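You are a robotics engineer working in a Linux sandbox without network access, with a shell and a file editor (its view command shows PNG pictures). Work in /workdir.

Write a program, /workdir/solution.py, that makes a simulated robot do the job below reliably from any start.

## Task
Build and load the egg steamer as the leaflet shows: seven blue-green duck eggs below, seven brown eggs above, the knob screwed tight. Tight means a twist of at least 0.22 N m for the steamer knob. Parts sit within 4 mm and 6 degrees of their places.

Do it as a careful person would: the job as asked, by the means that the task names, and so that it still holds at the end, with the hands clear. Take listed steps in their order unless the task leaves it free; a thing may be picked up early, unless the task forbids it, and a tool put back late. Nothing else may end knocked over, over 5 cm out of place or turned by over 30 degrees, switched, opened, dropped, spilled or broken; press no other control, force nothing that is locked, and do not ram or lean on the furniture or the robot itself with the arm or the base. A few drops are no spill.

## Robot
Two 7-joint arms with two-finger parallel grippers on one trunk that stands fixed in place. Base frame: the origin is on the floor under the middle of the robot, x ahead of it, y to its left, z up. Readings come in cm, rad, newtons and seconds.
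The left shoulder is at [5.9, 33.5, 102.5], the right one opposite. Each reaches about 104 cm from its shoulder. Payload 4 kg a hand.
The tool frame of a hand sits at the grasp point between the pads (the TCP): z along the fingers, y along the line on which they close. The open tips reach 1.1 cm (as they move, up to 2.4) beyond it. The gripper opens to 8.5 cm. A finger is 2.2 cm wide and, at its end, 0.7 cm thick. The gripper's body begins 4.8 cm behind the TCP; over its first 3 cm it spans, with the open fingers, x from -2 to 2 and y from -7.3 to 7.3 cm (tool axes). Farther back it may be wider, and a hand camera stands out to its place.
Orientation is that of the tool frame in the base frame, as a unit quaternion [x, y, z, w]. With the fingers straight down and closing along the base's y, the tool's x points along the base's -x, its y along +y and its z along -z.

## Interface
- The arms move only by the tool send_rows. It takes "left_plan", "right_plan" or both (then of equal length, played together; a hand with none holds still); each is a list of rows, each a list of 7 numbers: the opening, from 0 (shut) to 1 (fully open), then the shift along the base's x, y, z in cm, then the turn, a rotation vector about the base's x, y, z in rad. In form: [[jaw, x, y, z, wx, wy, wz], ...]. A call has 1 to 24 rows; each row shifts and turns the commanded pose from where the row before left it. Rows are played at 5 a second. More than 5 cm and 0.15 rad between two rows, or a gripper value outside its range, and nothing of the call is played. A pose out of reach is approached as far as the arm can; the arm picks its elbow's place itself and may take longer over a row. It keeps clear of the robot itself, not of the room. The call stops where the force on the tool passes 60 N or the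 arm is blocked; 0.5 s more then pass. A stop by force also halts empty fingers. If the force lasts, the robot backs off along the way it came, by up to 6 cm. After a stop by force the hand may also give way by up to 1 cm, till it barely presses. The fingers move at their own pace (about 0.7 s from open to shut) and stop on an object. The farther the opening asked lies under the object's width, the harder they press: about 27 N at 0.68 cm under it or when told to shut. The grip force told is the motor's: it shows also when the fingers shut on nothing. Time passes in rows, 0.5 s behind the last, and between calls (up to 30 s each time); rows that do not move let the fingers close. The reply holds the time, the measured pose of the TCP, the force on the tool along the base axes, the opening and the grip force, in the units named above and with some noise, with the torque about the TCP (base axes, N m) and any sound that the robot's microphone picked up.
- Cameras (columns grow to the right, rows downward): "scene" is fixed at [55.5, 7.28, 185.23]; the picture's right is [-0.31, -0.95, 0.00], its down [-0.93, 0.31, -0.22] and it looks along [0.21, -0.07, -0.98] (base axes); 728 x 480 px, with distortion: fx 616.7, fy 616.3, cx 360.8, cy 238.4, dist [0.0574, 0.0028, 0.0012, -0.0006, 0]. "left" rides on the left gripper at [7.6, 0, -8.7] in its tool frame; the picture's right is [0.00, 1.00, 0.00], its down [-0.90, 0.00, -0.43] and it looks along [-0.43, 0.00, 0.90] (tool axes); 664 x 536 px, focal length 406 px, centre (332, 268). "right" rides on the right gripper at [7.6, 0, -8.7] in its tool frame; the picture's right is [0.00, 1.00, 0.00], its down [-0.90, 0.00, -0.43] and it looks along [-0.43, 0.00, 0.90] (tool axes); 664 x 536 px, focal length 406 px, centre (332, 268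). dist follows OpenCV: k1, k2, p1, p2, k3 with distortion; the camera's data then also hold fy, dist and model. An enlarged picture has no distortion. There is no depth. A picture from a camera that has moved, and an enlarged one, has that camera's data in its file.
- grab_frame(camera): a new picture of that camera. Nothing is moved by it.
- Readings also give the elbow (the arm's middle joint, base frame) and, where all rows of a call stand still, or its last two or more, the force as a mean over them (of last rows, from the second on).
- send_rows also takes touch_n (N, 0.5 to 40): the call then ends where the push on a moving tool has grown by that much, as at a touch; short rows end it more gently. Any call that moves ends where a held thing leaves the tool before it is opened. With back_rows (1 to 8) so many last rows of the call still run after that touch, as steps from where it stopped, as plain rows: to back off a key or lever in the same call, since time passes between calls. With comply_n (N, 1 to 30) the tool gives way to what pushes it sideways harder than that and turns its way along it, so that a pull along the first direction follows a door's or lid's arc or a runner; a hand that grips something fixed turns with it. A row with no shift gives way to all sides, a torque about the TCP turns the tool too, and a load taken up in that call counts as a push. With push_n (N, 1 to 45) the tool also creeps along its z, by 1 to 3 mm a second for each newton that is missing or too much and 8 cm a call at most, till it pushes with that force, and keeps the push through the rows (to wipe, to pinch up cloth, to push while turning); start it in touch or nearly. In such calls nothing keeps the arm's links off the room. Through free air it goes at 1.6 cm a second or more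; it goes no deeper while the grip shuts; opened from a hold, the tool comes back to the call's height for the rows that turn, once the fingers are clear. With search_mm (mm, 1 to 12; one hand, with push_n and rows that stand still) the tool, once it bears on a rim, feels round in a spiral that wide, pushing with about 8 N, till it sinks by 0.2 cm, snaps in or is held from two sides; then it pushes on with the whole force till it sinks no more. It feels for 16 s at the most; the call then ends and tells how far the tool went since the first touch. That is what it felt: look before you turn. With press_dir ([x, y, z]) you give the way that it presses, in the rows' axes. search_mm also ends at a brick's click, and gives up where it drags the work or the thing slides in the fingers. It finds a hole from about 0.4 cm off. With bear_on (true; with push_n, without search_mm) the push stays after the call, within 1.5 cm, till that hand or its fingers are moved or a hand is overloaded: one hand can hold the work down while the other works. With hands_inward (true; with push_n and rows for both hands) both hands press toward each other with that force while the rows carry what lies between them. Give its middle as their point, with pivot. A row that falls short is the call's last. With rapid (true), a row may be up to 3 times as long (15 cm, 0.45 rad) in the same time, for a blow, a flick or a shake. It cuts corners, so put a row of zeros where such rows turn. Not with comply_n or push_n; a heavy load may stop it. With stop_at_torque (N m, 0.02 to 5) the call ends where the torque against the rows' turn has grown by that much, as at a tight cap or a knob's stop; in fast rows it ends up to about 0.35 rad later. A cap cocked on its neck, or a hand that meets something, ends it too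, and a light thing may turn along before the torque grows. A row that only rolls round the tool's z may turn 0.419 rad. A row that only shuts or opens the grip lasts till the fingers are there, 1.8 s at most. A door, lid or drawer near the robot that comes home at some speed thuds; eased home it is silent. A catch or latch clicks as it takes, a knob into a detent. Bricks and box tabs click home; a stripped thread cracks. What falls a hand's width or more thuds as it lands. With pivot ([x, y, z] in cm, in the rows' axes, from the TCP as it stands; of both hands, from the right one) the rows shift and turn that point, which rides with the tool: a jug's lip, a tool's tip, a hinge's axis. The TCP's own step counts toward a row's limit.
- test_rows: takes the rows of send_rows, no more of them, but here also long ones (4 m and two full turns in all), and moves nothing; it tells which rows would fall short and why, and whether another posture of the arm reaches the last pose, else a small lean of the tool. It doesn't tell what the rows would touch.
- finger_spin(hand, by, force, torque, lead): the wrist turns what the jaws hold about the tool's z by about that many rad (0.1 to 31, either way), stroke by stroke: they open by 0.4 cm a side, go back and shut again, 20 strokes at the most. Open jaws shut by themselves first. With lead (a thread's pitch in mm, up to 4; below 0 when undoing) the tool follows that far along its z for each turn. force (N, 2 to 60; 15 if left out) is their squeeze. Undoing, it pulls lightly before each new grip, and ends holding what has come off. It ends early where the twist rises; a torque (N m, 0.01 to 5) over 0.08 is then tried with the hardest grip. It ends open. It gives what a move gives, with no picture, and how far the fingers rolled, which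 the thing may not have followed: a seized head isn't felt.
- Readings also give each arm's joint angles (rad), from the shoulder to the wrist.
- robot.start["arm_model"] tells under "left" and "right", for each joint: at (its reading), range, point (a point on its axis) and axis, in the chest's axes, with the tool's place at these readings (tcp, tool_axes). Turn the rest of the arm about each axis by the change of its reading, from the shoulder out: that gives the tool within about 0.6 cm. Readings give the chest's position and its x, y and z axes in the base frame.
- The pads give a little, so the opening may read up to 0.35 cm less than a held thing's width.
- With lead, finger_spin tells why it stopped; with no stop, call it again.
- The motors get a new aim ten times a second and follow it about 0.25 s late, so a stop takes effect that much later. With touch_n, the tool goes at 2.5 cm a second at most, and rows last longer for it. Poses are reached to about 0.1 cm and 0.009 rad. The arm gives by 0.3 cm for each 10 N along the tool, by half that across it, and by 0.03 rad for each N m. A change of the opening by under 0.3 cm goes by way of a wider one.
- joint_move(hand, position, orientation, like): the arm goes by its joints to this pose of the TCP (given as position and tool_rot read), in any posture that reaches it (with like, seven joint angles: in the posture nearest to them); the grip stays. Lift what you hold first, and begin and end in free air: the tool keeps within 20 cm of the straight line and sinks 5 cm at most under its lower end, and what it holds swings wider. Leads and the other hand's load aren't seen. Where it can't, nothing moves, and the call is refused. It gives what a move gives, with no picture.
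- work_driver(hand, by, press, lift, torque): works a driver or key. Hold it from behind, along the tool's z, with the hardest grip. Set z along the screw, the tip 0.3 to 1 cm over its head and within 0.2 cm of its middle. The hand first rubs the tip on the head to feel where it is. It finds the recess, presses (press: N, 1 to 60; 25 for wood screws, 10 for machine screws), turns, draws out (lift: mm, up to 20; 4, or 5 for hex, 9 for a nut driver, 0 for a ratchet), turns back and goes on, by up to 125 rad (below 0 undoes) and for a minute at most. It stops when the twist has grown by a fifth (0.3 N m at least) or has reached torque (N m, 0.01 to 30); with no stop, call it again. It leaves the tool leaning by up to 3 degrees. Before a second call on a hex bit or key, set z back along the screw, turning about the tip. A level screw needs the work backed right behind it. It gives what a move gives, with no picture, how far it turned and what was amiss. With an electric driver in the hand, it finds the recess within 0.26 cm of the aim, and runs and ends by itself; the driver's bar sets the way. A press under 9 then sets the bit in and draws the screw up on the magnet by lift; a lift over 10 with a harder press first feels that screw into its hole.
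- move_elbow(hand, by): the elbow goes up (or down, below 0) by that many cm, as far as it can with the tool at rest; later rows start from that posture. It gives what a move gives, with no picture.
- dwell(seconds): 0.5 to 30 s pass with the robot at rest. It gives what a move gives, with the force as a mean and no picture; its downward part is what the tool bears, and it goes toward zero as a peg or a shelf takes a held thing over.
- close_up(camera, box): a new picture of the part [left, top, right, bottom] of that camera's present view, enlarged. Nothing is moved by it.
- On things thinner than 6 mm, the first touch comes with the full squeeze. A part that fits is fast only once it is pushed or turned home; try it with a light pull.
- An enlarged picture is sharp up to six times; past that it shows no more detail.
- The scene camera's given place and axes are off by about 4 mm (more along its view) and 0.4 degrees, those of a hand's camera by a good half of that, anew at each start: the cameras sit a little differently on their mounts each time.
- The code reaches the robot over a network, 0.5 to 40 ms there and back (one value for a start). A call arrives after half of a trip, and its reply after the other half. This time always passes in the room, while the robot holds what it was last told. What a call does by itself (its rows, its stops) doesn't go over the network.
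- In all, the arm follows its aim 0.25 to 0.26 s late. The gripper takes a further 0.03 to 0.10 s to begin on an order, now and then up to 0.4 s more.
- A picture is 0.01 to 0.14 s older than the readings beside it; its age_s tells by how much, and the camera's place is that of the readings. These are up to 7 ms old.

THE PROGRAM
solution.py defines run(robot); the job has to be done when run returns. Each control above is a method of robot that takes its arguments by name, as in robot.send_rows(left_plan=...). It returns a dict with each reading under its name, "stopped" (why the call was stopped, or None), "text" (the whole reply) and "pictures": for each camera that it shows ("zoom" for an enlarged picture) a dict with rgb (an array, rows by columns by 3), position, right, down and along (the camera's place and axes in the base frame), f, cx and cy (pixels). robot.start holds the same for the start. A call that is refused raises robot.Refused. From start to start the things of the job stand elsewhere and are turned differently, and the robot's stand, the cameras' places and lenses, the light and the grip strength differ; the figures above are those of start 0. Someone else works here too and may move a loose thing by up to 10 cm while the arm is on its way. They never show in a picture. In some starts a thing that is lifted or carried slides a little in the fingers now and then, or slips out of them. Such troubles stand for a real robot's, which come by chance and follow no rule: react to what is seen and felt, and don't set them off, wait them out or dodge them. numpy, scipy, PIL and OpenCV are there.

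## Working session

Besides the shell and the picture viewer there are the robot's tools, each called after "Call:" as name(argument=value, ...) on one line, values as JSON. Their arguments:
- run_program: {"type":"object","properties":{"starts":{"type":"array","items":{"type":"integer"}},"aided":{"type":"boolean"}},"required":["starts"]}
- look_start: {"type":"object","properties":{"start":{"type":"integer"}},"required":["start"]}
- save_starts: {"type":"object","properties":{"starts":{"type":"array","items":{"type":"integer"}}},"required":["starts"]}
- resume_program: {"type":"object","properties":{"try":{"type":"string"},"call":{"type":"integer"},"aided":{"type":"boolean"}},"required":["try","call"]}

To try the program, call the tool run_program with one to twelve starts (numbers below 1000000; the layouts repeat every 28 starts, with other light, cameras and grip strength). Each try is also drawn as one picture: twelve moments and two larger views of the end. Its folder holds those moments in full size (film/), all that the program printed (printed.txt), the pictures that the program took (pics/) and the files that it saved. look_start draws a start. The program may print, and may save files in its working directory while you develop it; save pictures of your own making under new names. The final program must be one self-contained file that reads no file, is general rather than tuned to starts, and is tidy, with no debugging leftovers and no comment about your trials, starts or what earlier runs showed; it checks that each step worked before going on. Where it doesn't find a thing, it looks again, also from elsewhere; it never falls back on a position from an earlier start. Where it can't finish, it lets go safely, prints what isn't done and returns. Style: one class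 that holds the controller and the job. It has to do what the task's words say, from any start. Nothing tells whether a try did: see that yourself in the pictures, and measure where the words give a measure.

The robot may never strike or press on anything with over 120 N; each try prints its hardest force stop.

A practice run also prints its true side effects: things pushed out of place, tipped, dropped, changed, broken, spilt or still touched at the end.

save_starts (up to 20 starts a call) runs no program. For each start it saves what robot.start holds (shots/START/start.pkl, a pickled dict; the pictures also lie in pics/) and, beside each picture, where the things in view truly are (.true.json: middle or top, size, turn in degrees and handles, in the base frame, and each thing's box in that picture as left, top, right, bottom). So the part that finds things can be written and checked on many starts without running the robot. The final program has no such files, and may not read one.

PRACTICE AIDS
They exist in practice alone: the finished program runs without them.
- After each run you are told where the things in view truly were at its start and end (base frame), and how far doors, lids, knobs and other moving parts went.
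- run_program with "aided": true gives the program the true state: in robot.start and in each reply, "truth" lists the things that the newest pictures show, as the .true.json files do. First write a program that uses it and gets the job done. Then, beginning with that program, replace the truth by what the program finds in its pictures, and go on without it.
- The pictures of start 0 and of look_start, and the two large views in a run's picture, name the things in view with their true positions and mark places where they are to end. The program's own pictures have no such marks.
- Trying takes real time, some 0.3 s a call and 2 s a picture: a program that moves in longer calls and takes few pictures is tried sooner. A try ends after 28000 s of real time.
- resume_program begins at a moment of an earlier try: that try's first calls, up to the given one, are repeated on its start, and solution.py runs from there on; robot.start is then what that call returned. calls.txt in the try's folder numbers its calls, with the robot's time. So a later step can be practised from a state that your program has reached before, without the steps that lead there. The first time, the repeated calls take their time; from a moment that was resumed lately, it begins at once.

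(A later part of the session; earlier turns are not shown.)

```bash
cd /workdir && cat src/a_geometry.py src/e_looking.py
```

```text
"""Builds and loads the egg steamer with two arms.

Lengths are in cm and angles in degrees, unless a name says otherwise. A pose is a pair
(position, rotation matrix). A thing has a middle and a frame whose z is its axis.
"""
from contextlib import suppress
from functools import reduce
from itertools import product
from types import SimpleNamespace

import cv2
import numpy as np
from scipy.spatial.transform import Rotation

STEPS = ('short spacer', 'plate', *['duck egg'] * 7, 'long spacer', 'plate', *['hen egg'] * 7,
         'sleeve', 'knob', 'tightening')
SIDES = {'left': 1, 'right': -1}
UP = np.array([0., 0., 1.])
UPRIGHT = np.eye(3)

# Radius and height of the round things; half length, half width and height of the flat ones.
ROUND = {'foot': (10.25, 1.4), 'rod': (.39, 18.25), 'plate': (9.81, 2.),
         'short spacer': (.94, 2.2), 'long spacer': (.94, 5.5), 'sleeve': (1.08, 4.45),
         'knob': (1.77, 2.3), 'duck egg': (2.34, 6.), 'hen egg': (2.17, 5.6),
         'unknown': (2., 6.3)}
FLAT = {'red tray': (12.6, 6., 2.4), 'blue tray': (12.6, 6., 2.4), 'board': (10.5, 2.5, .8)}
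TUBES = ('short spacer', 'long spacer', 'sleeve')
SMALL_PARTS = (*TUBES, 'knob')
TABLE_HEIGHT = 74.
FOOT_FLOOR = .8
PLATE_THICKNESS, HUB_RADIUS, HOLE_RADIUS, HOLE_CIRCLE, HOLE_ANGLE = .25, 1.29, 1.88, 6.8, 360 / 7
HOLE_PLAY = 2.5
THREAD_PITCH = .125
# N m: the most that a freely running knob resists with, and what counts as tight.
RUNNING_TORQUE, TIGHT_TORQUE = .13, .22
# Height of an egg's middle over the table when it is in its tray, and over a plate that bears it.
EGG_IN_TRAY = {'duck egg': 3.83, 'hen egg': 3.45}
EGG_IN_PLATE = {'duck egg': 1.49, 'hen egg': 1.08}
EGG_WAIST = .35

# Colours as log(green / red) and log(green / blue): the table's, and the others' less the table's.
TABLE_COLOUR = (.2, .2)
COLOURS = {'table': (0, 0), 'grey': (-.2, -.12), 'duck egg': (-.07, -.1), 'brown': (-.58, .32),
           'red tray': (-.88, .07), 'blue tray': (.03, -.52)}
EGG_COLOUR = {'duck egg': 'duck egg', 'hen egg': 'brown'}
SPECK_HEIGHT = TABLE_HEIGHT + 2
MAP_STEP = .25
MAP = np.stack(np.meshgrid(np.arange(42, 116, MAP_STEP), np.arange(-70, 70, MAP_STEP),
                           indexing='ij'), -1)

# How freely a fit may shift a thing along x, y, z (cm) and turn it about them (rad).
RESTING = np.array([1, 1, .005, .001, .001, .2])
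ROCKING = np.array([1, 1, .03, .04, .04, .2])
TUMBLED = np.array([1, 1, .7, .2, .2, .2])
IN_HAND = np.array([.15, .15, .25, .03, .03, .03])
MOUNTING = np.array([.4, .4, .4, .008, .008, .008])

WRIST_BACK, UPPER_ARM, FOREARM = 31., 42.1, 31.4
ELBOW_RADIUS = 6.
# How far the arms may reach out over the table's sides, where a wall may stand.
OVERHANG = 8.
EASY_JOINTS = [0, .25, 0, 1.75, 0, 1, 0]
PARKED = {hand: np.array([38., 43 * side, 98]) for hand, side in SIDES.items()}
LOOKOUT = {hand: np.array([44., 20 * side, 120]) for hand, side in SIDES.items()}
LOOK_SPOTS = (62, 0), (64, 30), (64, -30), (82, 25), (82, -25), (78, 0)
OPEN = 8.5
HOVER = 6.


# For each kind: the angles between the fingers and its axis that suit it, the best first; how
# far the pads may reach past its axis; and how far under its width the jaws are told to shut.
GRIPS = {'short spacer': ((52, 60, 68), (1.2, .8), .8), 'long spacer': ((52, 60, 42, 68), (1.2, .8), .8),
         'sleeve': ((52, 60, 42, 68, 30), (1.2, .8), .8), 'plate': ((52,), (1.4,), .8),
         'knob': ((45, 55, 32), (1.7, 1.2), 1.), 'duck egg': ((35,), (1.5, 1.25, 1.), .5),
         'hen egg': ((35,), (1.6, 1.25), .5)}


# ---------------------------------------------------------------- geometry

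def unit(v):
    return v / np.maximum(np.linalg.norm(v, axis=-1, keepdims=True), 1e-9)


def turn(vector):
    return Rotation.from_rotvec(vector).as_matrix()


def turn_between(start, end):
    return Rotation.from_matrix(end @ start.T).as_rotvec()


def spin(angle):
    return turn(np.radians(angle) * UP)


def heading(angle):
    return np.array([np.cos(np.radians(angle)), np.sin(np.radians(angle)), 0.])


def bearing(v):
    return np.degrees(np.arctan2(v[1], v[0]))


def wrap(angle, period=360.):
    return (angle + period / 2) % period - period / 2


def apart(a, b):
    """Level distance between two points."""
    return np.hypot(a[0] - b[0], a[1] - b[1])


def tool_frame(azimuth, tilt, roll=0.):
    """Fingers leaning by tilt from straight down towards azimuth, with the camera on top."""
    return Rotation.from_euler('ZYX', [azimuth, -tilt, 180 + roll], degrees=True).as_matrix()


def tool_angles(rotation):
    return Rotation.from_matrix(rotation * [1, -1, -1]).as_euler('ZYX', degrees=True) * [1, -1, 1]


def backed(pose, distance):
    return pose[0] - distance * pose[1][:, 2], pose[1]


def raised(pose, height):
    return pose[0] + height * UP, pose[1]


def swung(pose, pivot, angle):
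    return pivot + spin(angle) @ (pose[0] - pivot), spin(angle) @ pose[1]


def arch(start, end, lift, pull, wound):
    """Poses from start to end on a way that bulges up by lift and towards the robot by pull.

    wound is roughly the azimuth at the start, counted on past a half turn.
    """
    first, last = tool_angles(start[1]), tool_angles(end[1])
    first[0] = wound + wrap(first[0] - wound)
    return [(start[0] + share * (end[0] - start[0]) + bulge * np.array([-pull, 0, lift]),
             tool_frame(*(first + share * (last - first))))
            for phase in np.linspace(0, np.pi, 25)[1:]
            for share, bulge in [((1 - np.cos(phase)) / 2, np.sin(phase))]]


def paced(path, step):
    """Poses along a path, at most step apart and closer together at both of its ends."""
    legs = [(b[0] - a[0], turn_between(a[1], b[1])) for a, b in zip(path, path[1:])]
    marks = np.cumsum([0] + [max(np.linalg.norm(shift) / step, 1e-6,
                                 np.linalg.norm(rotation) / min(.14, .07 * step))
                             for shift, rotation in legs])
    pace = np.zeros(0)
    while pace.sum() < marks[-1]:
        k = np.arange(len(pace) + 1)
        pace = np.minimum(np.minimum(.5 + k / 2, .15 * 2. ** k[::-1]), 1)
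    poses = []
    for place in np.interp(np.cumsum(pace) / pace.sum(), marks / marks[-1], range(len(path))):
        k = min(int(place), len(legs) - 1)
        poses.append((path[k][0] + (place - k) * legs[k][0],
                      turn((place - k) * legs[k][1]) @ path[k][1]))
    return poses


def strain(shoulder, pose):
    """Near 0 for a pose that is easy for the arm, 1 and more for one at its limits."""
    arm = backed(pose, WRIST_BACK)[0] - shoulder
    length = np.linalg.norm(arm)
    cosine = (FOREARM ** 2 + length ** 2 - UPPER_ARM ** 2) / (2 * FOREARM * length)
    forearm = turn(np.arccos(np.clip(cosine, -1, 1)) * unit(np.cross(UP, arm))) @ unit(arm)
    bend = np.degrees(np.arccos(np.clip(forearm @ pose[1][:, 2], -1, 1)))
    twist = min(abs(tool_angles(pose[1])[0] - bearing(arm)), 190)
    return max(((length - 50) / 22.5) ** 6, (bend / 108) ** 4, (twist / 200) ** 2)


def elbow_track(model, angles, path):
    """Where the elbow will be at each pose of a path, given like the model in the chest's frame."""
    for position, rotation in path:
        for _ in range(3):
            points = np.array([*model['point'], model['tcp']], float)
            axes = np.vstack([unit(np.array(model['axis'])), model['tool_axes']])
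            for k, angle in enumerate(np.subtract(angles, model['at'])):
                swing = turn(angle * axes[k]).T
                points[k + 1:] = points[k] + (points[k + 1:] - points[k]) @ swing
                axes[k + 1:] = axes[k + 1:] @ swing
            slopes = np.c_[np.cross(axes[:7], points[7] - points[:7]) / 100, axes[:7]]
            error = np.r_[(position - points[7]) / 100, turn_between(axes[7:].T, rotation)]
            angles = angles + slopes @ np.linalg.solve(slopes.T @ slopes + 4e-4 * np.eye(6), error)
        yield points[3]


# ---------------------------------------------------------------- things

def make_thing(kind, middle, frame=UPRIGHT):
    size = ROUND.get(kind) or FLAT[kind]
    return SimpleNamespace(kind=kind, middle=np.array(middle, float), frame=frame,
                           radius=size[0], height=size[-1], eggs={}, score=0.)


def changed(original, **changes):
    return SimpleNamespace(**{**vars(original), **changes})


def moved(thing, x):
    return changed(thing, middle=thing.middle + x[:3], frame=turn(x[3:]) @ thing.frame)


def along(thing, height):
    """The point of a thing's axis at that height over its middle."""
    return thing.middle + height * thing.frame[:, 2]


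def bottom(thing):
    return along(thing, -thing.height / 2)[2]


def top(thing):
    return along(thing, thing.height / 2)[2]


def flipped(thing):
    return changed(thing, frame=thing.frame * [1, -1, -1])


def is_lying(thing):
    return abs(thing.frame[2, 2]) < .7


def resting(kind, point, lean=0., towards=0., floor=0.):
    """A round thing that stands, leans or lies on the table, or on a floor that high over it."""
    radius, height = ROUND[kind]
    frame = spin(towards) @ turn([0, np.radians(lean), 0])
    rise = height / 2 * abs(frame[2, 2]) + radius * abs(frame[2, 0])
    return make_thing(kind, (*point[:2], TABLE_HEIGHT + floor + rise), frame)


def hole(plate, index):
    return (along(plate, PLATE_THICKNESS - plate.height / 2)
            + HOLE_CIRCLE * plate.frame @ heading(index * HOLE_ANGLE))


def egg_in(plate, index, kind):
    middle = hole(plate, index) + EGG_IN_PLATE[kind] * plate.frame[:, 2]
    return make_thing(kind, middle, plate.frame)


def eggs_of(plate):
    return [egg_in(plate, index, kind) for index, kind in plate.eggs.items()]


def solids(thing):
    """A thing as cylinders and boxes: (middle, half sizes, rounding of the edges)."""
    half = thing.height / 2
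    if thing.kind == 'plate':
        return [(along(thing, PLATE_THICKNESS / 2 - half), (thing.radius, PLATE_THICKNESS / 2), 0),
                (thing.middle, (HUB_RADIUS, half), 0)]
    if thing.kind == 'foot':
        rim = [(thing.middle + 9.9 * heading(a), (.5, half), 0) for a in range(90, 271, 15)]
        return [(along(thing, FOOT_FLOOR / 2 - half), (thing.radius, FOOT_FLOOR / 2), 0), *rim]
    if thing.kind in FLAT:
        pegs = [(along(thing, .95) + x * thing.frame[:, 0], (.35, .55), 0)
                for x in (-7.5, -2.5, 2.5, 7.5) if thing.kind == 'board']
        return [(thing.middle, (*FLAT[thing.kind][:2], half), 0), *pegs]
    return [(thing.middle, (thing.radius, half), thing.radius if thing.kind in EGG_IN_TRAY else 0)]


def gaps(balls, thing):
    """Distance of each ball (x, y, z, radius) from a thing."""
    result = np.inf
    for middle, sizes, rounding in solids(thing):
        local = np.abs((balls[..., :3] - middle) @ thing.frame)
        if len(sizes) == 2:
            local = np.stack([np.hypot(local[..., 0], local[..., 1]), local[..., 2]], -1)
        beyond = local - sizes + rounding
        result = np.minimum(result, np.linalg.norm(np.maximum(beyond, 0), axis=-1)
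                            + np.minimum(beyond.max(-1), 0) - rounding)
    return result - balls[..., 3]


def chain(start, end, radius, count):
    return np.c_[np.linspace(start, end, count), np.full(count, radius)]


def balls_of(thing):
    """Balls (x, y, z, radius) that roughly fill a thing."""
    if thing.radius > 9:
        radius = thing.height / 2 if thing.kind in FLAT else .7
        spots = np.array([[x, y, radius - thing.height / 2]
                          for x, y in product(np.arange(-12, 12.1, 1.2), repeat=2)])
        balls = np.c_[thing.middle + spots @ thing.frame.T, np.full(len(spots), radius)]
        if thing.kind in FLAT:
            return balls[(np.abs(spots) < np.array(FLAT[thing.kind]) - [.5, .5, 0]).all(1)]
        return balls[np.hypot(*spots.T[:2]) < thing.radius - .4]
    span = max(thing.height / 2 - thing.radius, 0)
    return chain(along(thing, -span), along(thing, span), thing.radius,
                 2 + int(2 * span / thing.radius))


def finger_tip(width):
    return np.sqrt(5.7 ** 2 - (width / 2 - .5) ** 2) - 3.3


def hand_balls(width):
    """Balls that cover the gripper, its camera and the wrist, in the tool frame."""
    y, z = width / 2, finger_tip(width)
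    links = [((y + .35, z - .35), (y + .35, z - 3.4), .38, 6, (-.75, 0, .75)),
             ((y + .9, z - 1.05), (y + .9, z - 3.75), .42, 5, (-.35, .35)),
             ((1.3, -7.9), (y + .8, z - 4.3), .7, 6, (-1.3, 0, 1.3)),
             ((y + 1.7, z - 4.6), (y + 2.6, z - 5.1), .8, 2, (-.7, .7)),
             ((y + 2.6, z - 5.1), (6.3, -7.8), .9, 4, (-.6, .6)),
             ((5.2, -8.4), (4, -8.6), 1.2, 2, (0,)),
             ((0, -6.9), (2, -8.6), 2.2, 2, (0,)),
             ((.5, -9.8), (.5, -11.3), 1.9, 2, (-3.9,)),
             ((0, -15.5), (2.5, -15.5), 2.4, 2, (6,))]
    return np.vstack([chain((x, side * a[0], a[1]), (x, side * b[0], b[1]), radius, count)
                      for a, b, radius, count, xs in links for x in xs for side in (1, -1)]
                     + [chain((0, 0, -17), (0, 0, -WRIST_BACK), 5, 5),
                        [[0, 0, -13.5, 4.3], [8.2, 0, -10, 2.1], [5.5, 0, -12, .9]]])


def at_poses(balls, poses):
    """Balls given in the tool frame, at each of the poses."""
    return np.vstack([np.c_[p + balls[:, :3] @ r.T, balls[:, 3]] for p, r in poses])


def grip_width(thing):
    return 2 * (HUB_RADIUS if thing.kind == 'plate' else thing.radius)


def gripped(thing, tilt, depth):
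    """The thing in the tool frame, held with its axis at tilt to the fingers.

    The pads' leading corners reach past its axis by depth, and their lower corners stay
    above whatever it will come to rest on.
    """
    sine, cosine = np.sin(np.radians(tilt)), np.cos(np.radians(tilt))
    axis, forward = np.array([sine, 0, -cosine]), np.array([cosine, 0, sine])
    slant = np.clip(depth * (cosine ** 2 - sine ** 2) / max(2 * sine * cosine, .01), -1, .9)
    if thing.kind in EGG_IN_TRAY:
        level = thing.height / 2 + EGG_WAIST
        slant = min(slant, EGG_WAIST + EGG_IN_PLATE[thing.kind] - .3 - 2.2 * sine)
    else:
        floor = PLATE_THICKNESS + .05 if thing.kind == 'plate' else 0
        level = max(thing.height - 1.2, floor + .25 + 2.2 * sine + slant)
    pinch = [1.1, 0, finger_tip(grip_width(thing))] - depth * forward + slant * axis
    return changed(thing, middle=pinch - (level - thing.height / 2) * axis,
                   frame=np.c_[forward, np.cross(axis, forward), axis])


def holding_pose(hold, middle, forward, axis=UP):
    """The tool's pose that brings a held thing to middle and axis, leaning towards forward."""
    own_axis = hold.frame[:, 2]
    own_forward = unit(np.cross(own_axis, [0, 1, 0]))
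    forward = unit(forward - (forward @ axis) * axis)
    rotation = (np.c_[forward, np.cross(axis, forward), axis]
                @ np.c_[own_forward, np.cross(own_axis, own_forward), own_axis].T)
    return middle - rotation @ hold.middle, rotation


def in_room(hold, pose):
    return changed(hold, middle=pose[0] + pose[1] @ hold.middle, frame=pose[1] @ hold.frame)


def in_tool(thing, pose):
    return changed(thing, middle=(thing.middle - pose[0]) @ pose[1], frame=pose[1].T @ thing.frame)


    # ------------------------------------------------------------ looking

    def camera_at(self, hand, pose):
        """Place and axes of a hand's camera at a pose, with that hand's own blind spots."""
        width = grip_width(self.held) if self.held else self.jaw[hand]
        return carried(changed(self.cameras[hand], blockers=hand_balls(width)), pose)

    def look(self, balls=None):
        """A new view from the working hand: the whole of it, or the part that shows the balls."""
        self.call('dwell', seconds=.5)
        expected = self.camera_at(self.hand, self.pose(self.hand))
        box = np.array([(0, 0), expected.size])
        if balls is not None:
            pixels = project(expected, balls[:, :3])
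            margin = (balls[:, 3].max() + 3) * pixels_per_cm(expected, balls[:, :3].mean(0))
            part = np.clip([pixels.min(0) - margin, pixels.max(0) + margin], *box)
            box = part if np.ptp(part, axis=0).min() > 50 else box
        self.call('close_up', camera=self.hand, box=box.astype(int).flatten().tolist())
        view = make_view(self.state['pictures']['zoom'], expected.blockers)
        return remounted(view, self.mounts[self.hand])

    def past_others(self, view, thing):
        """The view with blind spots for all that may hide a part of this thing."""
        others = self.things() + ([in_room(self.held, self.pose(self.hand))] if self.held else [])
        balls = [balls_of(other) - [0, 0, 0, .25] for other in others
                 if other.kind not in ('foot', 'board', 'unknown') and apart(other.middle, thing.middle) < 25
                 and np.linalg.norm(other.middle - thing.middle) > .01]
        return changed(view, blockers=np.vstack([view.blockers, *balls]))

    def find(self, thing, view, span, spins=(0,), freedom=RESTING, least=.5):
        """A thing as the view shows it, near where it is expected."""
        found = locate(thing, self.past_others(view, thing), span, spins, freedom)
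        if found.score < least:
            raise RuntimeError(f'the {thing.kind} is not where it was expected')
        return found

    def face(self, thing, distance, tilts, hands=SIDES, roll=0, earlier=None):
        """Brings a camera to where it sees a thing well, and well beside an earlier view."""
        options = []
        for hand, offset, tilt in product(hands, range(-60, 61, 20), tilts):
            azimuth = bearing(thing.middle - self.shoulder[hand]) + offset
            rotation = tool_frame(azimuth, tilt) @ spin(roll)
            camera = remounted(self.camera_at(hand, (np.zeros(3), rotation)), self.mounts[hand])
            pose = thing.middle - camera.eye - distance * camera.axes[:, 2], rotation
            gap = self.clearance([pose], hand_balls(self.jaw[hand])).min()
            effort = strain(self.shoulder[hand], pose)
            if gap > 1.5 and effort < 1:
                view = self.past_others(self.camera_at(hand, pose), thing)
                seen = in_sight(view, outline(thing, view.eye)[:, :3]).mean()
                alike = view.axes[:, 2] @ unit(thing.middle - earlier.eye) if earlier else 0
                cost = (effort - 3 * seen + abs(offset) / 200 + abs(tilt - tilts[0]) / 60
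                        + .5 * self.is_parked(hand) + 8 * max(alike - .75, 0))
                options.append(SimpleNamespace(cost=cost, hand=hand, pose=pose))
        self.go_to_best(options)

    def view_of(self, thing, *placing, **more):
        self.face(thing, *placing, **more)
        return self.look(balls_of(thing))

    def calibrate(self):
        """Finds how each camera sits on its mount, from its views of the plates."""
        plates = [thing for thing in self.loose if thing.kind == 'plate']
        for hand in SIDES:
            plate = min(plates, key=lambda thing: apart(thing.middle, self.shoulder[hand]))
            views = [self.view_of(plate, 30, tilts, [hand], roll)
                     for tilts, roll in (((35, 25), 45), ((58, 48), 0), ((35, 25), -45))]
            rough = locate(plate, views[1], 2.5, (-3, 0, 3))
            x = fit(lambda x: [(remounted(view, x[:6]), moved(rough, x[6:])) for view in views],
                    np.r_[MOUNTING, RESTING], [.9, .6, .4, .25, .15, .1, .1])
            if min(agreement(remounted(view, x[:6]), moved(rough, x[6:]), .05)[0]
                   for view in views) < .65:
                raise RuntimeError('the plate moved while it was looked at')
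            self.mounts[hand] += x[:6]
            vars(plate).update(vars(moved(rough, x[6:])))

    def overviews(self):
        """Lists of views of the table: first its two halves from high up, then nearer views."""
        halves = []
        for hand in sorted(SIDES, key=lambda hand: hand != self.hand):
            self.go_to_best([SimpleNamespace(cost=0, hand=hand, jaw=OPEN,
                                             pose=(LOOKOUT[hand], tool_frame(0, 40)))])
            halves.append(self.look())
        self.room = depth_in(np.any([colour_masks(view, TABLE_HEIGHT)['table'] for view in halves], 0))
        for hand, side in SIDES.items():
            edge = np.max(side * MAP[self.room > 2][:, 1], initial=0) + 2
            self.bounds[hand] = max(self.bounds[hand], edge + OVERHANG)
        yield halves
        for spot in LOOK_SPOTS:
            self.face(resting('plate', spot), 42, (40, 30, 55))
            yield [self.look()]

    def note(self, found):
        """Keeps the things found, unless a clearer sighting or the steamer is in the same place."""
        def same(a, b):
            if a.kind in FLAT or b.kind in FLAT:
                return a.kind == b.kind
            return apart(a.middle, b.middle) < min(a.radius, b.radius, 5)

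        for thing in found:
            if not (any(same(thing, part) for part in self.stack)
                    or any(same(thing, other) and other.score > thing.score for other in self.loose)):
                self.loose = [other for other in self.loose if not same(thing, other)] + [thing]

    def missing(self, kinds):
        return [kind for kind in kinds if self.to_do().count(kind)
                > sum(thing.kind == kind for thing in self.loose)]

    def top_disc(self):
        return [part for part in self.stack if part.kind in ('foot', 'plate')][-1]

    def shift_steamer(self, shift):
        for part in self.stack:
            part.middle = part.middle + shift * [1, 1, 0]

    def find_steamer(self, views):
        """Finds the foot, or the plate that covers it; tells whether it showed."""
        disc = self.top_disc() if self.stack else resting('foot', (0, 0))
        sightings = [changed(found, view=view) for view in views for found in find_discs(view, disc)
                     if found.score > .6 and is_framed(view, found)
                     and (not self.stack or apart(found.middle, disc.middle) < 14)]
        if not sightings:
            return False
        found = best_of(sightings)
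        self.stack = self.stack or [disc, resting('rod', disc.middle)]
        self.shift_steamer(found.middle - disc.middle)
        disc.frame = found.frame
        if disc is self.stack[-1]:
            self.count_eggs(disc, found.view)
        return True

    def count_eggs(self, plate, view):
        """Takes from a view which holes of the top plate hold an egg."""
        kind = 'duck egg' if plate is self.stack[3] else 'hen egg'
        eggs = [egg_in(plate, index, kind) for index in range(7)]
        mask = colour_masks(view, eggs[0].middle[2] + 1)[EGG_COLOUR[kind]]
        plate.eggs = {index: kind for index, egg in enumerate(eggs)
                      if mask[np.linalg.norm(MAP - egg.middle[:2], axis=-1) < 1.3].mean() > .4}

    def find_large_things(self, view):
        self.note(find_plates(view))
        masks = colour_masks(view, SPECK_HEIGHT)
        for kind in ('red tray', 'blue tray'):
            self.note(find_flat(view, kind, masks[kind]))
        trays = [thing for thing in self.loose if 'tray' in thing.kind]
        brown = colour_masks(view, TABLE_HEIGHT + FLAT['board'][2])['brown']
        for tray in trays:
            brown &= ~covered(outline(tray, view.eye))
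        self.note(find_flat(view, 'board', brown))
        masks = colour_masks(view, TABLE_HEIGHT + 3.6)
        for kind, colour in EGG_COLOUR.items():
            self.note(egg for egg in find_eggs(view, kind, masks[colour], trays)
                      if not self.stack or apart(egg.middle, self.stack[0].middle) > 11)

    def find_small_parts(self, views):
        """Looks closely at the specks in the views, one by one, till no small part is missing."""
        table, tried = map_at(TABLE_HEIGHT)[self.room > 2], []
        while self.missing(SMALL_PARTS) and len(tried) < 10:
            specks = [resting('unknown', point) for view in views
                      for point in find_specks(view, table, self.things())]
            fresh = [speck for speck in specks
                     if all(apart(speck.middle, other.middle) > 2 for other in tried)]
            if not fresh:
                return
            speck = min(fresh, key=lambda speck: apart(speck.middle, LOOK_SPOTS[0]) > 40)
            known, self.loose, parts = self.loose, self.loose + specks, []
            with suppress(RuntimeError):
                parts = self.read_part(speck)
            self.loose = known + parts
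            tried += [] if parts else [speck]

    def read_part(self, speck):
        """The small part that two close views show at a speck, as a list of one or none."""
        known = [thing for thing in self.loose if thing.kind in SMALL_PARTS]

        def close_view(thing, earlier=None):
            view = self.view_of(thing, 23, (65, 50, 35), earlier=earlier)
            return reduce(wiped, known, self.past_others(view, thing))

        first = close_view(speck)
        readings = readings_of(first, speck.middle, self.missing(SMALL_PARTS))[:5]
        if not readings:
            return []
        views = first, close_view(changed(speck, middle=(speck.middle + readings[0].middle) / 2), first)
        parts = [triangulated(part, views) for part in readings]
        parts = [part for part in parts if part.score > .48 and part.middle[2] > TABLE_HEIGHT + .6
                 and all(gaps(balls_of(part), other).min() > -.3 for other in known)]
        return parts and [best_of(parts)]

    def survey(self, kinds):
        """Finds the steamer and the things of these kinds anew, looking on till none is missing."""
        steamer_seen, self.loose = False, []
        for views in self.overviews():
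            steamer_seen = steamer_seen or self.find_steamer(views)
            for view in views:
                self.find_large_things(view)
            if set(self.missing(kinds)) & set(SMALL_PARTS):
                self.find_small_parts(views[::-1])
            if steamer_seen and not self.missing(kinds):
                return
        raise RuntimeError('not found: ' + ', '.join(self.missing(kinds) or ['the steamer']))
```

```bash
cd /workdir && cat src/b_vision.py src/c_survey.py; cat tmp/x_probe.py; ls; ls runs 2>/dev/null | tail
```

```text
# ---------------------------------------------------------------- outlines
# An outline is an array of points, each with its tangent and a flag for being in sight.

def circle(middle, axis, radius, eye, count, facing=(-2, 2)):
    """facing bounds the cosine between a visible point's radius and the way to the eye."""
    near = unit(eye - middle - ((eye - middle) @ axis) * axis + [1e-6, 2e-6, 0])
    angle = np.linspace(0, 2 * np.pi, count, endpoint=False)[:, None]
    spoke = np.cos(angle) * near + np.sin(angle) * np.cross(axis, near)
    seen = (facing[0] < np.cos(angle)) & (np.cos(angle) < facing[1])
    return np.hstack([middle + radius * spoke, np.cross(axis, spoke), seen])


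def flanks(thing, radius, low, high, eye, count, seen=True):
    axis = thing.frame[:, 2]
    across = eye - thing.middle - ((eye - thing.middle) @ axis) * axis
    near, cosine = unit(across), min(radius / (np.linalg.norm(across) + 1e-9), 1)
    side = np.sqrt(1 - cosine ** 2) * np.cross(axis, near)
    spine = np.linspace(along(thing, low), along(thing, high), count + 2)[1:-1]
    points = np.vstack([spine + radius * (cosine * near + sign * side) for sign in (1, -1)])
    return np.c_[points, np.tile([*axis, seen and cosine < .8], (2 * count, 1))]


def drum(thing, radius, low, high, eye, top_radius=None, bore=None):
    """Outline of a cylinder, with the mouth of its bore."""
    axis = thing.frame[:, 2]
    across = np.linalg.norm(np.cross(eye - thing.middle, axis))
    slope = unit(eye - thing.middle) @ axis
    parts = [flanks(thing, radius, low, high, eye, 2 + int(2.5 * (high - low)))]
    for height, sign, rim in ((high, 1, top_radius or radius), (low, -1, radius)):
        middle = along(thing, height)
        faces = sign * unit(eye - middle) @ axis > .12
        parts.append(circle(middle, axis, rim, eye, 32, (-2 if faces else rim / across + .15, 2)))
        if bore:
            parts.append(circle(middle, axis, bore, eye, 18, (-2 if sign * slope > .3 else 2, 2)))
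    return np.vstack(parts)


def egg_outline(egg, eye):
    axis = egg.frame[:, 2]
    level = -np.cos(np.linspace(0, np.pi, 41))
    radii = .99 * egg.radius * np.sqrt(1 - level ** 2) * (1 + .13 * level)
    heights = level * egg.height / 2
    slopes = np.arctan2(-np.gradient(radii), np.gradient(heights))
    ring = circle(egg.middle, unit(egg.middle - eye), 1, egg.middle + [.1, 1, 0], 48)
    normals = ring[:, :3] - egg.middle
    for _ in range(3):
        slope = np.arcsin(np.clip(normals @ axis, -1, 1))
        points = (egg.middle + np.outer(np.interp(slope, slopes, heights), axis)
                  + np.interp(slope, slopes, radii)[:, None]
                  * unit(normals - np.outer(normals @ axis, axis)))
        rays = unit(points - eye)
        normals = unit(normals - (normals * rays).sum(1, keepdims=True) * rays)
    above_seat = (points - egg.middle)[:, 2] > (-egg.height if is_lying(egg) else -1)
    return np.c_[points, np.cross(normals, rays), above_seat]


def outline(thing, eye):
    axis, half = thing.frame[:, 2], thing.height / 2
    if thing.kind in EGG_IN_TRAY:
        return egg_outline(thing, eye)
    if thing.kind in FLAT:
        corners = np.array([[1, 1, 0], [-1, 1, 0], [-1, -1, 0], [1, -1, 0]]) * FLAT[thing.kind]
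        corners = along(thing, half) + corners @ thing.frame.T
        return np.vstack([np.c_[np.linspace(a, b, 18)[1:-1], np.tile([*unit(b - a), 1], (16, 1))]
                          for a, b in zip(corners, np.roll(corners, 1, 0))])
    if thing.kind == 'foot':
        return circle(along(thing, half), axis, thing.radius, eye, 90)
    if thing.kind == 'rod':
        return np.vstack([circle(along(thing, half), axis, .3, eye, 32),
                          circle(along(thing, half - 1.36), axis, thing.radius, eye, 32, (.3, 2)),
                          flanks(thing, thing.radius, half - 1.4, half - .25, eye, 8)])
    if thing.kind == 'plate':
        across = np.linalg.norm(np.cross(eye - thing.middle, axis))
        rim = circle(along(thing, PLATE_THICKNESS - half), axis, thing.radius, eye, 90,
                     (-2, .25 + thing.radius / across))
        return np.vstack([rim] + [egg_outline(egg, eye)[::2] for egg in eggs_of(thing)]
                         + [circle(hole(thing, k), axis, HOLE_RADIUS, eye, 30, (-.3, 2))
                            for k in range(7) if k not in thing.eggs])
    if thing.kind == 'knob':
        slope = unit(eye - thing.middle) @ axis
        cap = np.interp(slope, (.88, .98), (1.67, 1.72))
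        return np.vstack([drum(thing, thing.radius, .54 - half, half - .33, eye, top_radius=cap),
                          flanks(thing, 1., -half, .5 - half, eye, 3, slope < .3)])
    return drum(thing, thing.radius - .02, -half, half, eye, bore=.49)


# ---------------------------------------------------------------- pictures

def make_view(picture, blockers=np.zeros((0, 4))):
    axes = np.c_[picture['right'], picture['down'], picture['along']]
    rgb = picture['rgb'].astype('f4')
    return SimpleNamespace(
        rgb=rgb, shade=cv2.GaussianBlur(np.log(rgb + 25), (0, 0), .8), fields={},
        eye=np.array(picture['position'], float), axes=Rotation.from_matrix(axes).as_matrix(),
        focus=picture['f'], centre=np.array([picture['cx'], picture['cy']]) - .5,
        size=np.array(rgb.shape[1::-1]), blockers=blockers, heeded=np.ones(rgb.shape[:2], 'u1'))


def carried(view, pose):
    """A view given in the tool frame, with the tool at that pose."""
    return changed(view, eye=pose[0] + pose[1] @ view.eye, axes=pose[1] @ view.axes,
                   blockers=at_poses(view.blockers, [pose]))


def remounted(view, x):
    return changed(view, eye=view.eye + view.axes @ x[:3], axes=view.axes @ turn(x[3:]))


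def wiped(view, thing):
    """The view without the edges of a thing and those right beside it."""
    hull = cv2.convexHull(np.rint(project(view, outline(thing, view.eye)[:, :3])).astype('i4'))
    heeded = cv2.fillConvexPoly(view.heeded.copy(), hull, 0)
    cv2.polylines(heeded, [hull], True, 0, 1 + int(.4 * pixels_per_cm(view, thing.middle)))
    return changed(view, heeded=heeded, fields={})


def project(view, points):
    local = (points - view.eye) @ view.axes
    return view.centre + view.focus * local[..., :2] / np.maximum(local[..., 2:], .5)


def at_height(view, points, height):
    """Where the lines of sight through the points pass that height."""
    return view.eye + (points - view.eye) * (height - view.eye[2]) / (points - view.eye)[..., 2:]


def laid(thing, view):
    """The thing lying on the table, on the line of sight through its middle."""
    return changed(thing, middle=at_height(view, thing.middle, TABLE_HEIGHT + thing.radius),
                   frame=turn([0, np.pi / 2, 0]))


def pixels_per_cm(view, point):
    return view.focus / max((point - view.eye) @ view.axes[:, 2], 1)


def hidden(eye, points, balls):
    """Which of the points have one of the balls between them and the eye."""
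    middles = balls[:, :3] - eye
    distances = np.linalg.norm(middles, axis=1)
    ahead = unit(points - eye) @ middles.T
    return ((distances ** 2 - ahead ** 2 < (balls[:, 3] + .08) ** 2) & (ahead > 0)
            & (ahead < np.linalg.norm(points - eye, axis=1)[:, None])
            & (distances > balls[:, 3] + 1)).any(1)


def in_sight(view, points):
    pixels = project(view, points)
    framed = ((pixels > 3) & (pixels < view.size - 4)).all(1)
    return framed & ~hidden(view.eye, points, view.blockers)


def sample(image, pixels):
    pixels = pixels.astype('f4')
    return cv2.remap(image, pixels[..., 0], pixels[..., 1], cv2.INTER_LINEAR,
                     borderMode=cv2.BORDER_REPLICATE)


def traced(view, thing):
    """A thing's outline in a view: its points, their pixels, tangents there and visibility."""
    line = outline(thing, view.eye)
    points = line[:, :3]
    pixels = project(view, points)
    tangents = unit(project(view, points + .01 * line[:, 3:6]) - pixels)
    seen = (line[:, 6] > 0) & in_sight(view, points)
    enough = seen.sum() > (.4 if thing.radius < 2 else .15) * line[:, 6].sum()
    return points, pixels, tangents, seen & enough


def edge_field(view, blur):
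    """Per pixel, twice the direction of the edge as a complex number of length up to 1."""
    blur = round(max(blur, .8), 1)
    if blur not in view.fields:
        smooth = cv2.GaussianBlur(view.shade, (0, 0), blur)
        slope = np.gradient(smooth, axis=1) + 1j * np.gradient(smooth, axis=0)
        weak = .04 / np.hypot(blur, .8)
        field = view.heeded * (slope ** 2).sum(2) / ((np.abs(slope) ** 2).sum(2) + weak ** 2)
        view.fields[blur] = np.pad(field[1:-1, 1:-1], 1)
    return view.fields[blur]


def agreement(view, thing, blur, shifts=np.zeros((1, 3))):
    """How well the picture's edges follow the outline, from -1 to 1, for each shift of it."""
    points, _, tangents, seen = traced(view, thing)
    if not seen.any():
        return np.zeros(len(shifts))
    field = edge_field(view, blur * pixels_per_cm(view, thing.middle))
    pixels = np.rint(np.clip(project(view, points[seen] + shifts[:, None]), 0, view.size - 1))
    found = field[pixels[..., 1].astype(int), pixels[..., 0].astype(int)]
    return -(found * (tangents[seen, 0] - 1j * tangents[seen, 1]) ** 2).real.mean(1)


def nearest_edges(view, thing, reach):
    """For each point of an outline: the edge beside it, its normal per cm, and a weight."""
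    _, pixels, tangents, seen = traced(view, thing)
    normals = tangents[:, ::-1] * [1, -1]
    scale = pixels_per_cm(view, thing.middle)
    reach = max(reach * scale, 1.5)
    steps = np.arange(-np.ceil(reach) - 2, np.ceil(reach) + 2.1, .5)
    across = pixels[:, None] + steps[:, None] * normals[:, None]
    profile = sum(sample(view.shade, across + k * tangents[:, None]) for k in (-1.5, 0, 1.5)) / 3
    slope = np.linalg.norm(profile[:, 2:] - profile[:, :-2], axis=2)
    before, here, after, steps = slope[:, :-2], slope[:, 1:-1], slope[:, 2:], steps[2:-2]
    merit = np.sqrt(here) * (here >= np.maximum(before, after)) * np.exp(-(steps / reach) ** 2 / 2)
    best = np.arange(len(merit)), merit.argmax(1)
    before, here, after = before[best], here[best], after[best]
    offset = steps[best[1]] + np.clip(
        (before - after) / np.minimum(before - 2 * here + after, -1e-9), -1, 1) / 4
    weights = seen * here ** 2 / (here ** 2 + .02 ** 2) * min(scale / 20, 1) ** 2
    return pixels + offset[:, None] * normals, normals / scale, weights


def fit(scene, freedom, reaches):
    """The parameters x for which the outlines of scene(x), pairs of view and thing, fit best."""
    x = np.zeros(len(freedom))
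    for reach in reaches:
        edges, normals, weights = map(np.concatenate, zip(
            *(nearest_edges(view, thing, reach) for view, thing in scene(x))))

        def misfit(trial):
            pixels = np.vstack([project(view, outline(thing, view.eye)[:, :3])
                                for view, thing in scene(trial)])
            return ((pixels - edges) * normals).sum(1)

        error = misfit(x)
        slopes = np.array([misfit(x + 1e-4 * e) - error for e in np.eye(len(x))]).T / 1e-4
        step = np.zeros(len(x))
        for _ in range(6):
            trust = weights / (1 + ((error + slopes @ step) / (reach / 3)) ** 2) / .08 ** 2
            step = -np.linalg.solve((slopes.T * trust) @ slopes + np.diag(freedom ** -2.),
                                    slopes.T @ (trust * error) + x / freedom ** 2)
        x += step
    return x


def fitted(thing, views, freedom, reaches):
    """The thing where its outline fits the views best, with the fit's score."""
    found = moved(thing, fit(lambda x: [(view, moved(thing, x)) for view in views], freedom, reaches))
    return changed(found, score=np.mean([agreement(view, found, .035) for view in views]))


def best_of(things):
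    return max(things, key=lambda thing: thing.score)


def peaks(values, points, least, spacing):
    """The points of the highest values, no two of them nearer than spacing."""
    values, points, found = values.flatten(), points.reshape(-1, 3), []
    while values.max() > least and len(found) < 30:
        found.append(points[values.argmax()])
        values[np.linalg.norm(points - found[-1], axis=1) < spacing] = least
    return found


def locate(thing, view, span, spins=(0,), freedom=RESTING):
    """The thing where its outline fits the view best within span, with the fit's score."""
    step = np.clip(span / 10, .07, .25 if thing.radius > 2 else .14)
    grid = np.array([[x, y, 0] for x, y in product(np.arange(-span, span + .01, step), repeat=2)])
    turned = [changed(thing, frame=spin(angle) @ thing.frame) for angle in spins]
    scores = (np.array([agreement(view, trial, .8 * step, grid) for trial in turned])
              - .03 * np.linalg.norm(grid, axis=1) / span)

    def refined(shift):
        best = scores[:, (grid == shift).all(1)].argmax()
        rough = changed(turned[best], middle=thing.middle + shift)
        return fitted(rough, [view], freedom, [max(2.5 * step, .25), max(1.2 * step, .15), .1])

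    shifts = peaks(scores.max(0), grid, scores.max() - .15, .45)[:6]
    return best_of(map(refined, shifts))


# ---------------------------------------------------------------- searching a whole picture

def tints(view, points):
    """Colour (see COLOURS) and log brightness at each point of a grid or list of points."""
    image = cv2.GaussianBlur(np.log(view.rgb + 6), (0, 0), .7)
    red, green, blue = np.moveaxis(sample(image, np.atleast_3d(project(view, points).T).T), -1, 0)
    return np.stack([green - red, green - blue, green], -1)


def map_at(height):
    return np.dstack([MAP, np.full(MAP.shape[:2], height)])


def colour_masks(view, height):
    """For each of COLOURS, the cells of MAP that show it if taken to lie at that height."""
    points = map_at(height)
    seen = np.array([in_sight(view, row[::2]) for row in points[::2]]).repeat(2, 0).repeat(2, 1)
    tint, table = tints(view, points), np.r_[TABLE_COLOUR, 0]
    for tolerance in (.2, .1):
        table = np.median(tint[seen & (np.hypot(*(tint - table).T[:2]).T < tolerance)], 0)
    tint -= table
    nearest = np.linalg.norm(tint[..., None, :2] - list(COLOURS.values()), axis=-1).argmin(-1)
    masks = {name: seen & (nearest == k) for k, name in enumerate(COLOURS)}
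    masks['table'] &= tint[..., 2] > -.55
    masks['duck egg'] &= tint[..., 2] > .05
    masks['grey'] &= (tint[..., 2] > .05) | (tint[..., 2] < -.4)
    return masks


def depth_in(mask):
    """How far each cell of a mask over MAP lies from the mask's edge."""
    return MAP_STEP * cv2.distanceTransform(mask.astype('u1'), cv2.DIST_L2, 5)


def share_of(mask, radius):
    """How much of the surroundings of each cell of MAP belongs to a mask."""
    return cv2.GaussianBlur(mask.astype('f4'), (0, 0), radius / MAP_STEP)


def patches(mask):
    """The connected patches of a mask over MAP as lists of points, the largest first."""
    count, labels = cv2.connectedComponents(mask.astype('u1'))
    return sorted((MAP[labels == k] for k in range(1, count)), key=len, reverse=True)


def covered(points):
    """The cells of MAP inside the convex hull of the points."""
    cells = np.rint((points[:, :2] - MAP[0, 0]) / MAP_STEP).astype('i4')[:, ::-1]
    return cv2.fillConvexPoly(np.zeros(MAP.shape[:2], 'u1'), cv2.convexHull(cells.copy()), 1) > 0


def find_discs(view, disc):
    """All places where a foot or a plate like this one shows, the best first."""
    middle = at_height(view, view.eye + view.axes[:, 2], disc.middle[2])
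    rim = changed(disc, kind='foot', middle=middle)
    if disc.kind == 'plate':
        rim.height = 2 * PLATE_THICKNESS - disc.height
    grid = map_at(middle[2])[::3, ::3]
    bare = changed(view, blockers=view.blockers[:0])
    scores = np.array([agreement(bare, rim, .5, row - middle) for row in grid])
    spins = range(-24, 25, 6) if disc.kind == 'plate' else (0,)
    found = [locate(changed(disc, middle=point), view, 1.5, spins)
             for point in peaks(scores, grid, .3, 6)[:5]]
    return sorted(found, key=lambda thing: -thing.score)


def find_plates(view):
    """The loose plates in a view, also those that lie askew."""
    plates = []
    for flat in find_discs(view, resting('plate', (0, 0))):
        if flat.score < .75:
            flat = best_of([flat, *(fitted(changed(flat, frame=spin(angle) @ flat.frame), [view], TUMBLED,
                                           [1.5, 1.2, .9, .6, .4, .25, .15, .1]) for angle in (0, 17, -17))])
        plates.append(flat)
    return [plate for plate in plates if plate.score > .6 and is_framed(view, plate)]


def is_framed(view, thing):
    return in_sight(view, outline(thing, view.eye)[:, :3]).mean() > .8


def find_flat(view, kind, mask):
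    """The tray or board that the largest patch of the mask belongs to, as a list of one or none."""
    for patch in patches(mask)[:1]:
        middle, sides, angle = cv2.minAreaRect(patch.astype('f4'))
        rough = make_thing(kind, (*middle, TABLE_HEIGHT + FLAT[kind][2] / 2),
                           spin(angle + 90 * (sides[1] > sides[0])))
        if max(sides) > 1.5 * FLAT[kind][0] and is_framed(view, rough):
            return [locate(rough, view, 2, (0, -3, 3))]
    return []


def find_eggs(view, kind, mask, trays):
    """The eggs that show in the mask: standing in a tray, or else lying on the table."""
    eggs = []
    for point in peaks(share_of(mask, 1.3), map_at(TABLE_HEIGHT + EGG_IN_TRAY[kind]), .35, 3.5):
        egg = make_thing(kind, point)
        if any(gaps(np.r_[point, 0], tray) < 2.5 for tray in trays):
            eggs.append(locate(egg, view, 1))
        else:
            eggs.append(locate(laid(egg, view), view, 1.5, range(0, 360, 30)))
    return [egg for egg in eggs if egg.score > .76 and is_framed(view, egg)]


def find_specks(view, table, known):
    """Where something small and grey or black shows on the table, apart from the known things."""
    grey = colour_masks(view, SPECK_HEIGHT)['grey']
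    grey &= depth_in(~covered(at_height(view, table, SPECK_HEIGHT))) < 1.7
    for thing in known:
        if thing.kind not in ('board', 'unknown'):
            points = outline(thing, view.eye)[:, :3]
            points = np.vstack([points, np.c_[points[:, :2], np.full(len(points), bottom(thing))]])
            grey &= depth_in(~covered(at_height(view, points, SPECK_HEIGHT))) > .3
    for patch in patches(depth_in(~grey) < .6):
        if len(patch) * MAP_STEP ** 2 > 90:
            grey &= depth_in(~covered(patch)) > 1
    return peaks(share_of(grey, .6), map_at(SPECK_HEIGHT), .17, 2.5)


def readings_of(view, point, kinds):
    """What a speck near a point may be: these kinds of part, standing, leaning or lying."""
    found = []
    for kind in kinds:
        attitudes = ((0, (0,)), (25, range(0, 360, 40)),
                     (90, range(0, 360, 15) if kind == 'knob' else range(0, 180, 9)))
        found += [locate(resting(kind, point, lean, floor=.3), view, 3.6, spins)
                  for lean, spins in attitudes]
    return sorted((part for part in found if part.score > .35), key=lambda part: -part.score)


def triangulated(part, views):
    """A part that the first view shows, at the distance and the lean that fit the second too."""
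    ray = unit(part.middle - views[0].eye)
    shifts = np.arange(-3, 2, .1)[:, None] * ray
    hinge = unit(np.cross(ray, part.frame[:, 2]))
    tipped = [changed(part, frame=turn(angle * hinge) @ part.frame) for angle in np.linspace(-.3, .3, 5)]
    scores = np.array([agreement(views[0], trial, .1) + agreement(views[1], trial, .1, shifts)
                       for trial in tipped])
    which, where = np.unravel_index(scores.argmax(), scores.shape)
    found = fitted(changed(tipped[which], middle=part.middle + shifts[where]), views, TUMBLED, [.3, .2, .15, .1])
    for floor in (0, FLAT['board'][2]):
        level = resting(part.kind, found.middle, 90 * is_lying(found), bearing(found.frame[:, 2]), floor)
        if abs(level.middle[2] - found.middle[2]) < .35:
            level = fitted(level, views, RESTING, [.2, .1])
            if level.score > found.score - .05:
                return changed(level, score=max(level.score, found.score))
    return found


def tighten_knob(self):
    """Runs the knob down stroke by stroke, and tightens it with a slow, firm one."""
    knob, width = self.stack[-1], grip_width(self.stack[-1])
    seated = self.seat_height() - knob.height / 2
    hold = gripped(knob, 50, 1.9)
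    hold.middle += .5 * hold.frame[:, 2]

    def pose_at(hand, angle):
        return holding_pose(hold, knob.middle,
                            heading(bearing(knob.middle - self.shoulder[hand]) + angle))

    def angle_now():
        return (tool_angles(self.aim[hand][1])[0]
                - bearing(knob.middle - self.shoulder[hand]))

    def turn_to(angle, **options):
        return self.move(*[pose_at(hand, a) for a in np.linspace(angle_now(), angle, 13)[1:]],
                         **options)

    def regrip(angle, jaw):
        self.grip(width + .9)
        turn_to(angle)
        self.grip(jaw)
        if abs(self.state[hand + '_gripper_width'] - width) > .35:
            raise RuntimeError('the knob is not properly in the fingers')

    def cinch():
        """Turns on by small steps in the hardest grip; tells whether the knob is tight."""
        def probe(steps, by, tag):
            ts = []
            for k in range(steps):
                turn_to(angle_now() + by)
                lever = (self.pose(hand)[0] - knob.middle) / 100
                t = self.state[hand + '_wrist_torque'][2] + np.cross(lever, self.state[hand + '_wrist_force'])[2]
                ts.append(t); self.look(balls_of(knob))
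                log(f'PROBE {tag} {self.nv} {tool_angles(self.pose(hand)[1])[0]:.1f} {t:.2f} {self.state[hand + "_wrist_torque"][2]:.2f} w {self.state[hand + "_gripper_width"]}')
                if tag == 'a' and len(ts) > 1 and min(ts[-2:]) > .33: break
            return max(ts)
        regrip(20, 0); probe(1, 0.01, 'a')
        if probe(14, -3, 'a') < .25: return False
        regrip(20, 0); probe(1, 0.01, 'b')
        probe(12, -3, 'b')
        regrip(-20, 0); probe(1, 0.01, 'c')
        probe(16, 3, 'c')
        raise SystemExit

    hand = self.go_to_best([
        SimpleNamespace(cost=self.rating(hand, [pose_at(hand, 20)], width + .9, knob),
                        hand=hand, jaw=width + 1.4, pose=backed(pose_at(hand, 0), HOVER))
        for hand in SIDES]).hand
    found = self.find(knob, self.look(balls_of(knob)), 1.3)
    self.shift_steamer(found.middle - knob.middle)
    self.approach(pose_at(hand, 0), knob)
    reach = max([20] + [angle for angle in range(25, 56, 5)
                        if strain(self.shoulder[hand], pose_at(hand, angle)) < .8])
    for _ in range(3200 // (2 * reach)):
        regrip(reach, width - .55)
        firm = turn_to(-reach, stop_at_torque=RUNNING_TORQUE)
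        drop = THREAD_PITCH * (reach - angle_now()) / 360
        knob.middle[2] = max(knob.middle[2] - drop, seated)
        if (firm and knob.middle[2] < seated + .4 or knob.middle[2] == seated) and cinch():
            self.tight = True
            return self.draw_back(width + 1.4)
    raise RuntimeError('the knob does not get tight')


EggSteamer.tighten_knob = tighten_knob
e1.py
e2.py
e3.py
e4.py
e5.py
ed.py
lg
lib.py
lib0.py
meas.py
mech.py
mk
mont.py
off.py
pics
py
res
runs
shots
solution.py
src
src_022
start0
sv
t1.py
tmp
tr
vis0.py
vis1.py
026_start125
027_start60
027_start64
027_start66
027_start68
028_start64
029_start141
029_start151
030_start143
030_start151
```

```bash
cd /workdir && for r in 030_start151 030_start143 029_start141; do echo == $r; grep PROBE runs/$r/log.txt | awk '{printf "%s %s:%s | ", $2,$4,$5} END {print ""}'; done; cat start0/task.txt 2>/dev/null | head -5; ls start0 start0/pics; ls runs/030_start151 | head -20; cat runs/030_start151/printed.txt
```

```text
== 030_start151
a 45.8:-0.01 | a 43.3:0.25 | a 40.1:0.29 | a 37.2:0.35 | a 34.2:0.38 | b 46.2:-0.03 | b 43.5:0.36 | b 40.4:0.46 | b 37.5:0.39 | b 34.5:0.52 | b 31.7:0.53 | b 28.5:0.59 | b 25.5:0.45 | b 22.5:0.47 | b 19.4:0.42 | b 16.5:0.38 | b 13.7:0.32 | b 10.3:0.42 | c 6.3:0.14 | c 8.8:-0.36 | c 11.6:-0.34 | c 14.9:-0.26 | c 17.8:-0.20 | c 20.9:-0.06 | c 24.1:-0.23 | c 26.6:-0.26 | c 29.5:-0.46 | c 32.5:-0.38 | c 35.6:-0.47 | c 38.7:-0.38 | c 41.9:-0.38 | c 45.0:-0.28 | c 47.8:-0.28 | c 50.9:-0.21 | c 54.0:-0.23 | 
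== 030_start143
a -2.6:-0.01 | a -5.5:0.01 | a -8.6:0.04 | a -11.6:0.05 | a -14.5:-0.01 | a -17.6:0.02 | a -20.8:-0.01 | a -23.5:0.02 | a -26.7:0.02 | a -29.8:0.02 | a -32.6:0.04 | a -35.9:-0.01 | a -38.8:0.07 | a -41.8:0.00 | a -45.0:0.09 | a -2.4:-0.02 | a -5.2:0.06 | a -8.2:0.15 | a -11.5:0.20 | a -13.9:0.21 | a -17.0:0.08 | a -19.8:0.21 | a -22.9:0.23 | a -25.9:0.26 | a -29.1:0.23 | a -31.9:0.35 | a -35.1:0.37 | b -2.1:0.10 | b -5.0:0.42 | b -8.1:0.47 | b -11.0:0.29 | b -14.0:0.25 | b -17.4:0.29 | b -20.1:0.32 | b -23.1:0.25 | b -26.3:0.25 | b -29.0:0.22 | b -32.0:0.14 | b -34.8:0.33 | b -38.0:0.36 | c -42.1:-0.02 | c -39.2:-0.26 | c -36.8:-0.29 | c -33.8:-0.36 | c -30.9:-0.27 | c -27.9:-0.23 | c -24.6:-0.23 | c -21.7:-0.17 | c -18.7:-0.15 | c -15.7:-0.15 | c -12.2:-0.02 | c -9.5:-0.07 | c -6.5:-0.06 | c -3.6:-0.11 | c -0.6:-0.09 | c 2.3:-0.03 | c 5.7:-0.01 | 
== 029_start141
a 47.2:0.01 | a 44.1:-0.01 | a 41.0:0.00 | a 38.1:-0.02 | a 35.1:0.01 | a 32.1:-0.01 | a 29.0:0.05 | a 26.1:0.02 | a 22.8:0.02 | a 20.0:0.04 | a 17.4:0.04 | a 14.6:0.03 | a 11.3:0.03 | a 8.3:0.01 | a 5.3:0.00 | b 37.6:0.02 | b 34.5:0.04 | b 31.8:0.04 | b 28.7:0.04 | b 25.8:0.06 | b 22.6:0.04 | b 19.7:0.05 | c 7.2:0.04 | c 9.6:-0.01 | c 12.7:-0.01 | c 15.9:0.02 | c 18.8:-0.01 | c 21.2:0.01 | c 24.6:-0.04 | c 27.5:-0.00 | c 30.7:-0.03 | c 33.3:0.00 | c 36.3:-0.02 | c 39.5:-0.01 | c 43.1:-0.01 | c 45.9:-0.01 | c 49.3:0.01 | 
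start0:
pics

start0/pics:
000_left.json
000_left.png
000_right.json
000_right.png
000_scene.json
000_scene.png
calls.txt
film
film.png
log.txt
pics
printed.txt
solution.py
state_0_94.pkl
state_10_306.pkl
state_11_328.pkl
state_12_347.pkl
state_13_366.pkl
state_14_385.pkl
state_15_404.pkl
state_16_423.pkl
state_17_442.pkl
state_18_471.pkl
state_19_494.pkl
state_1_128.pkl
state_2_149.pkl
stopped for development
```

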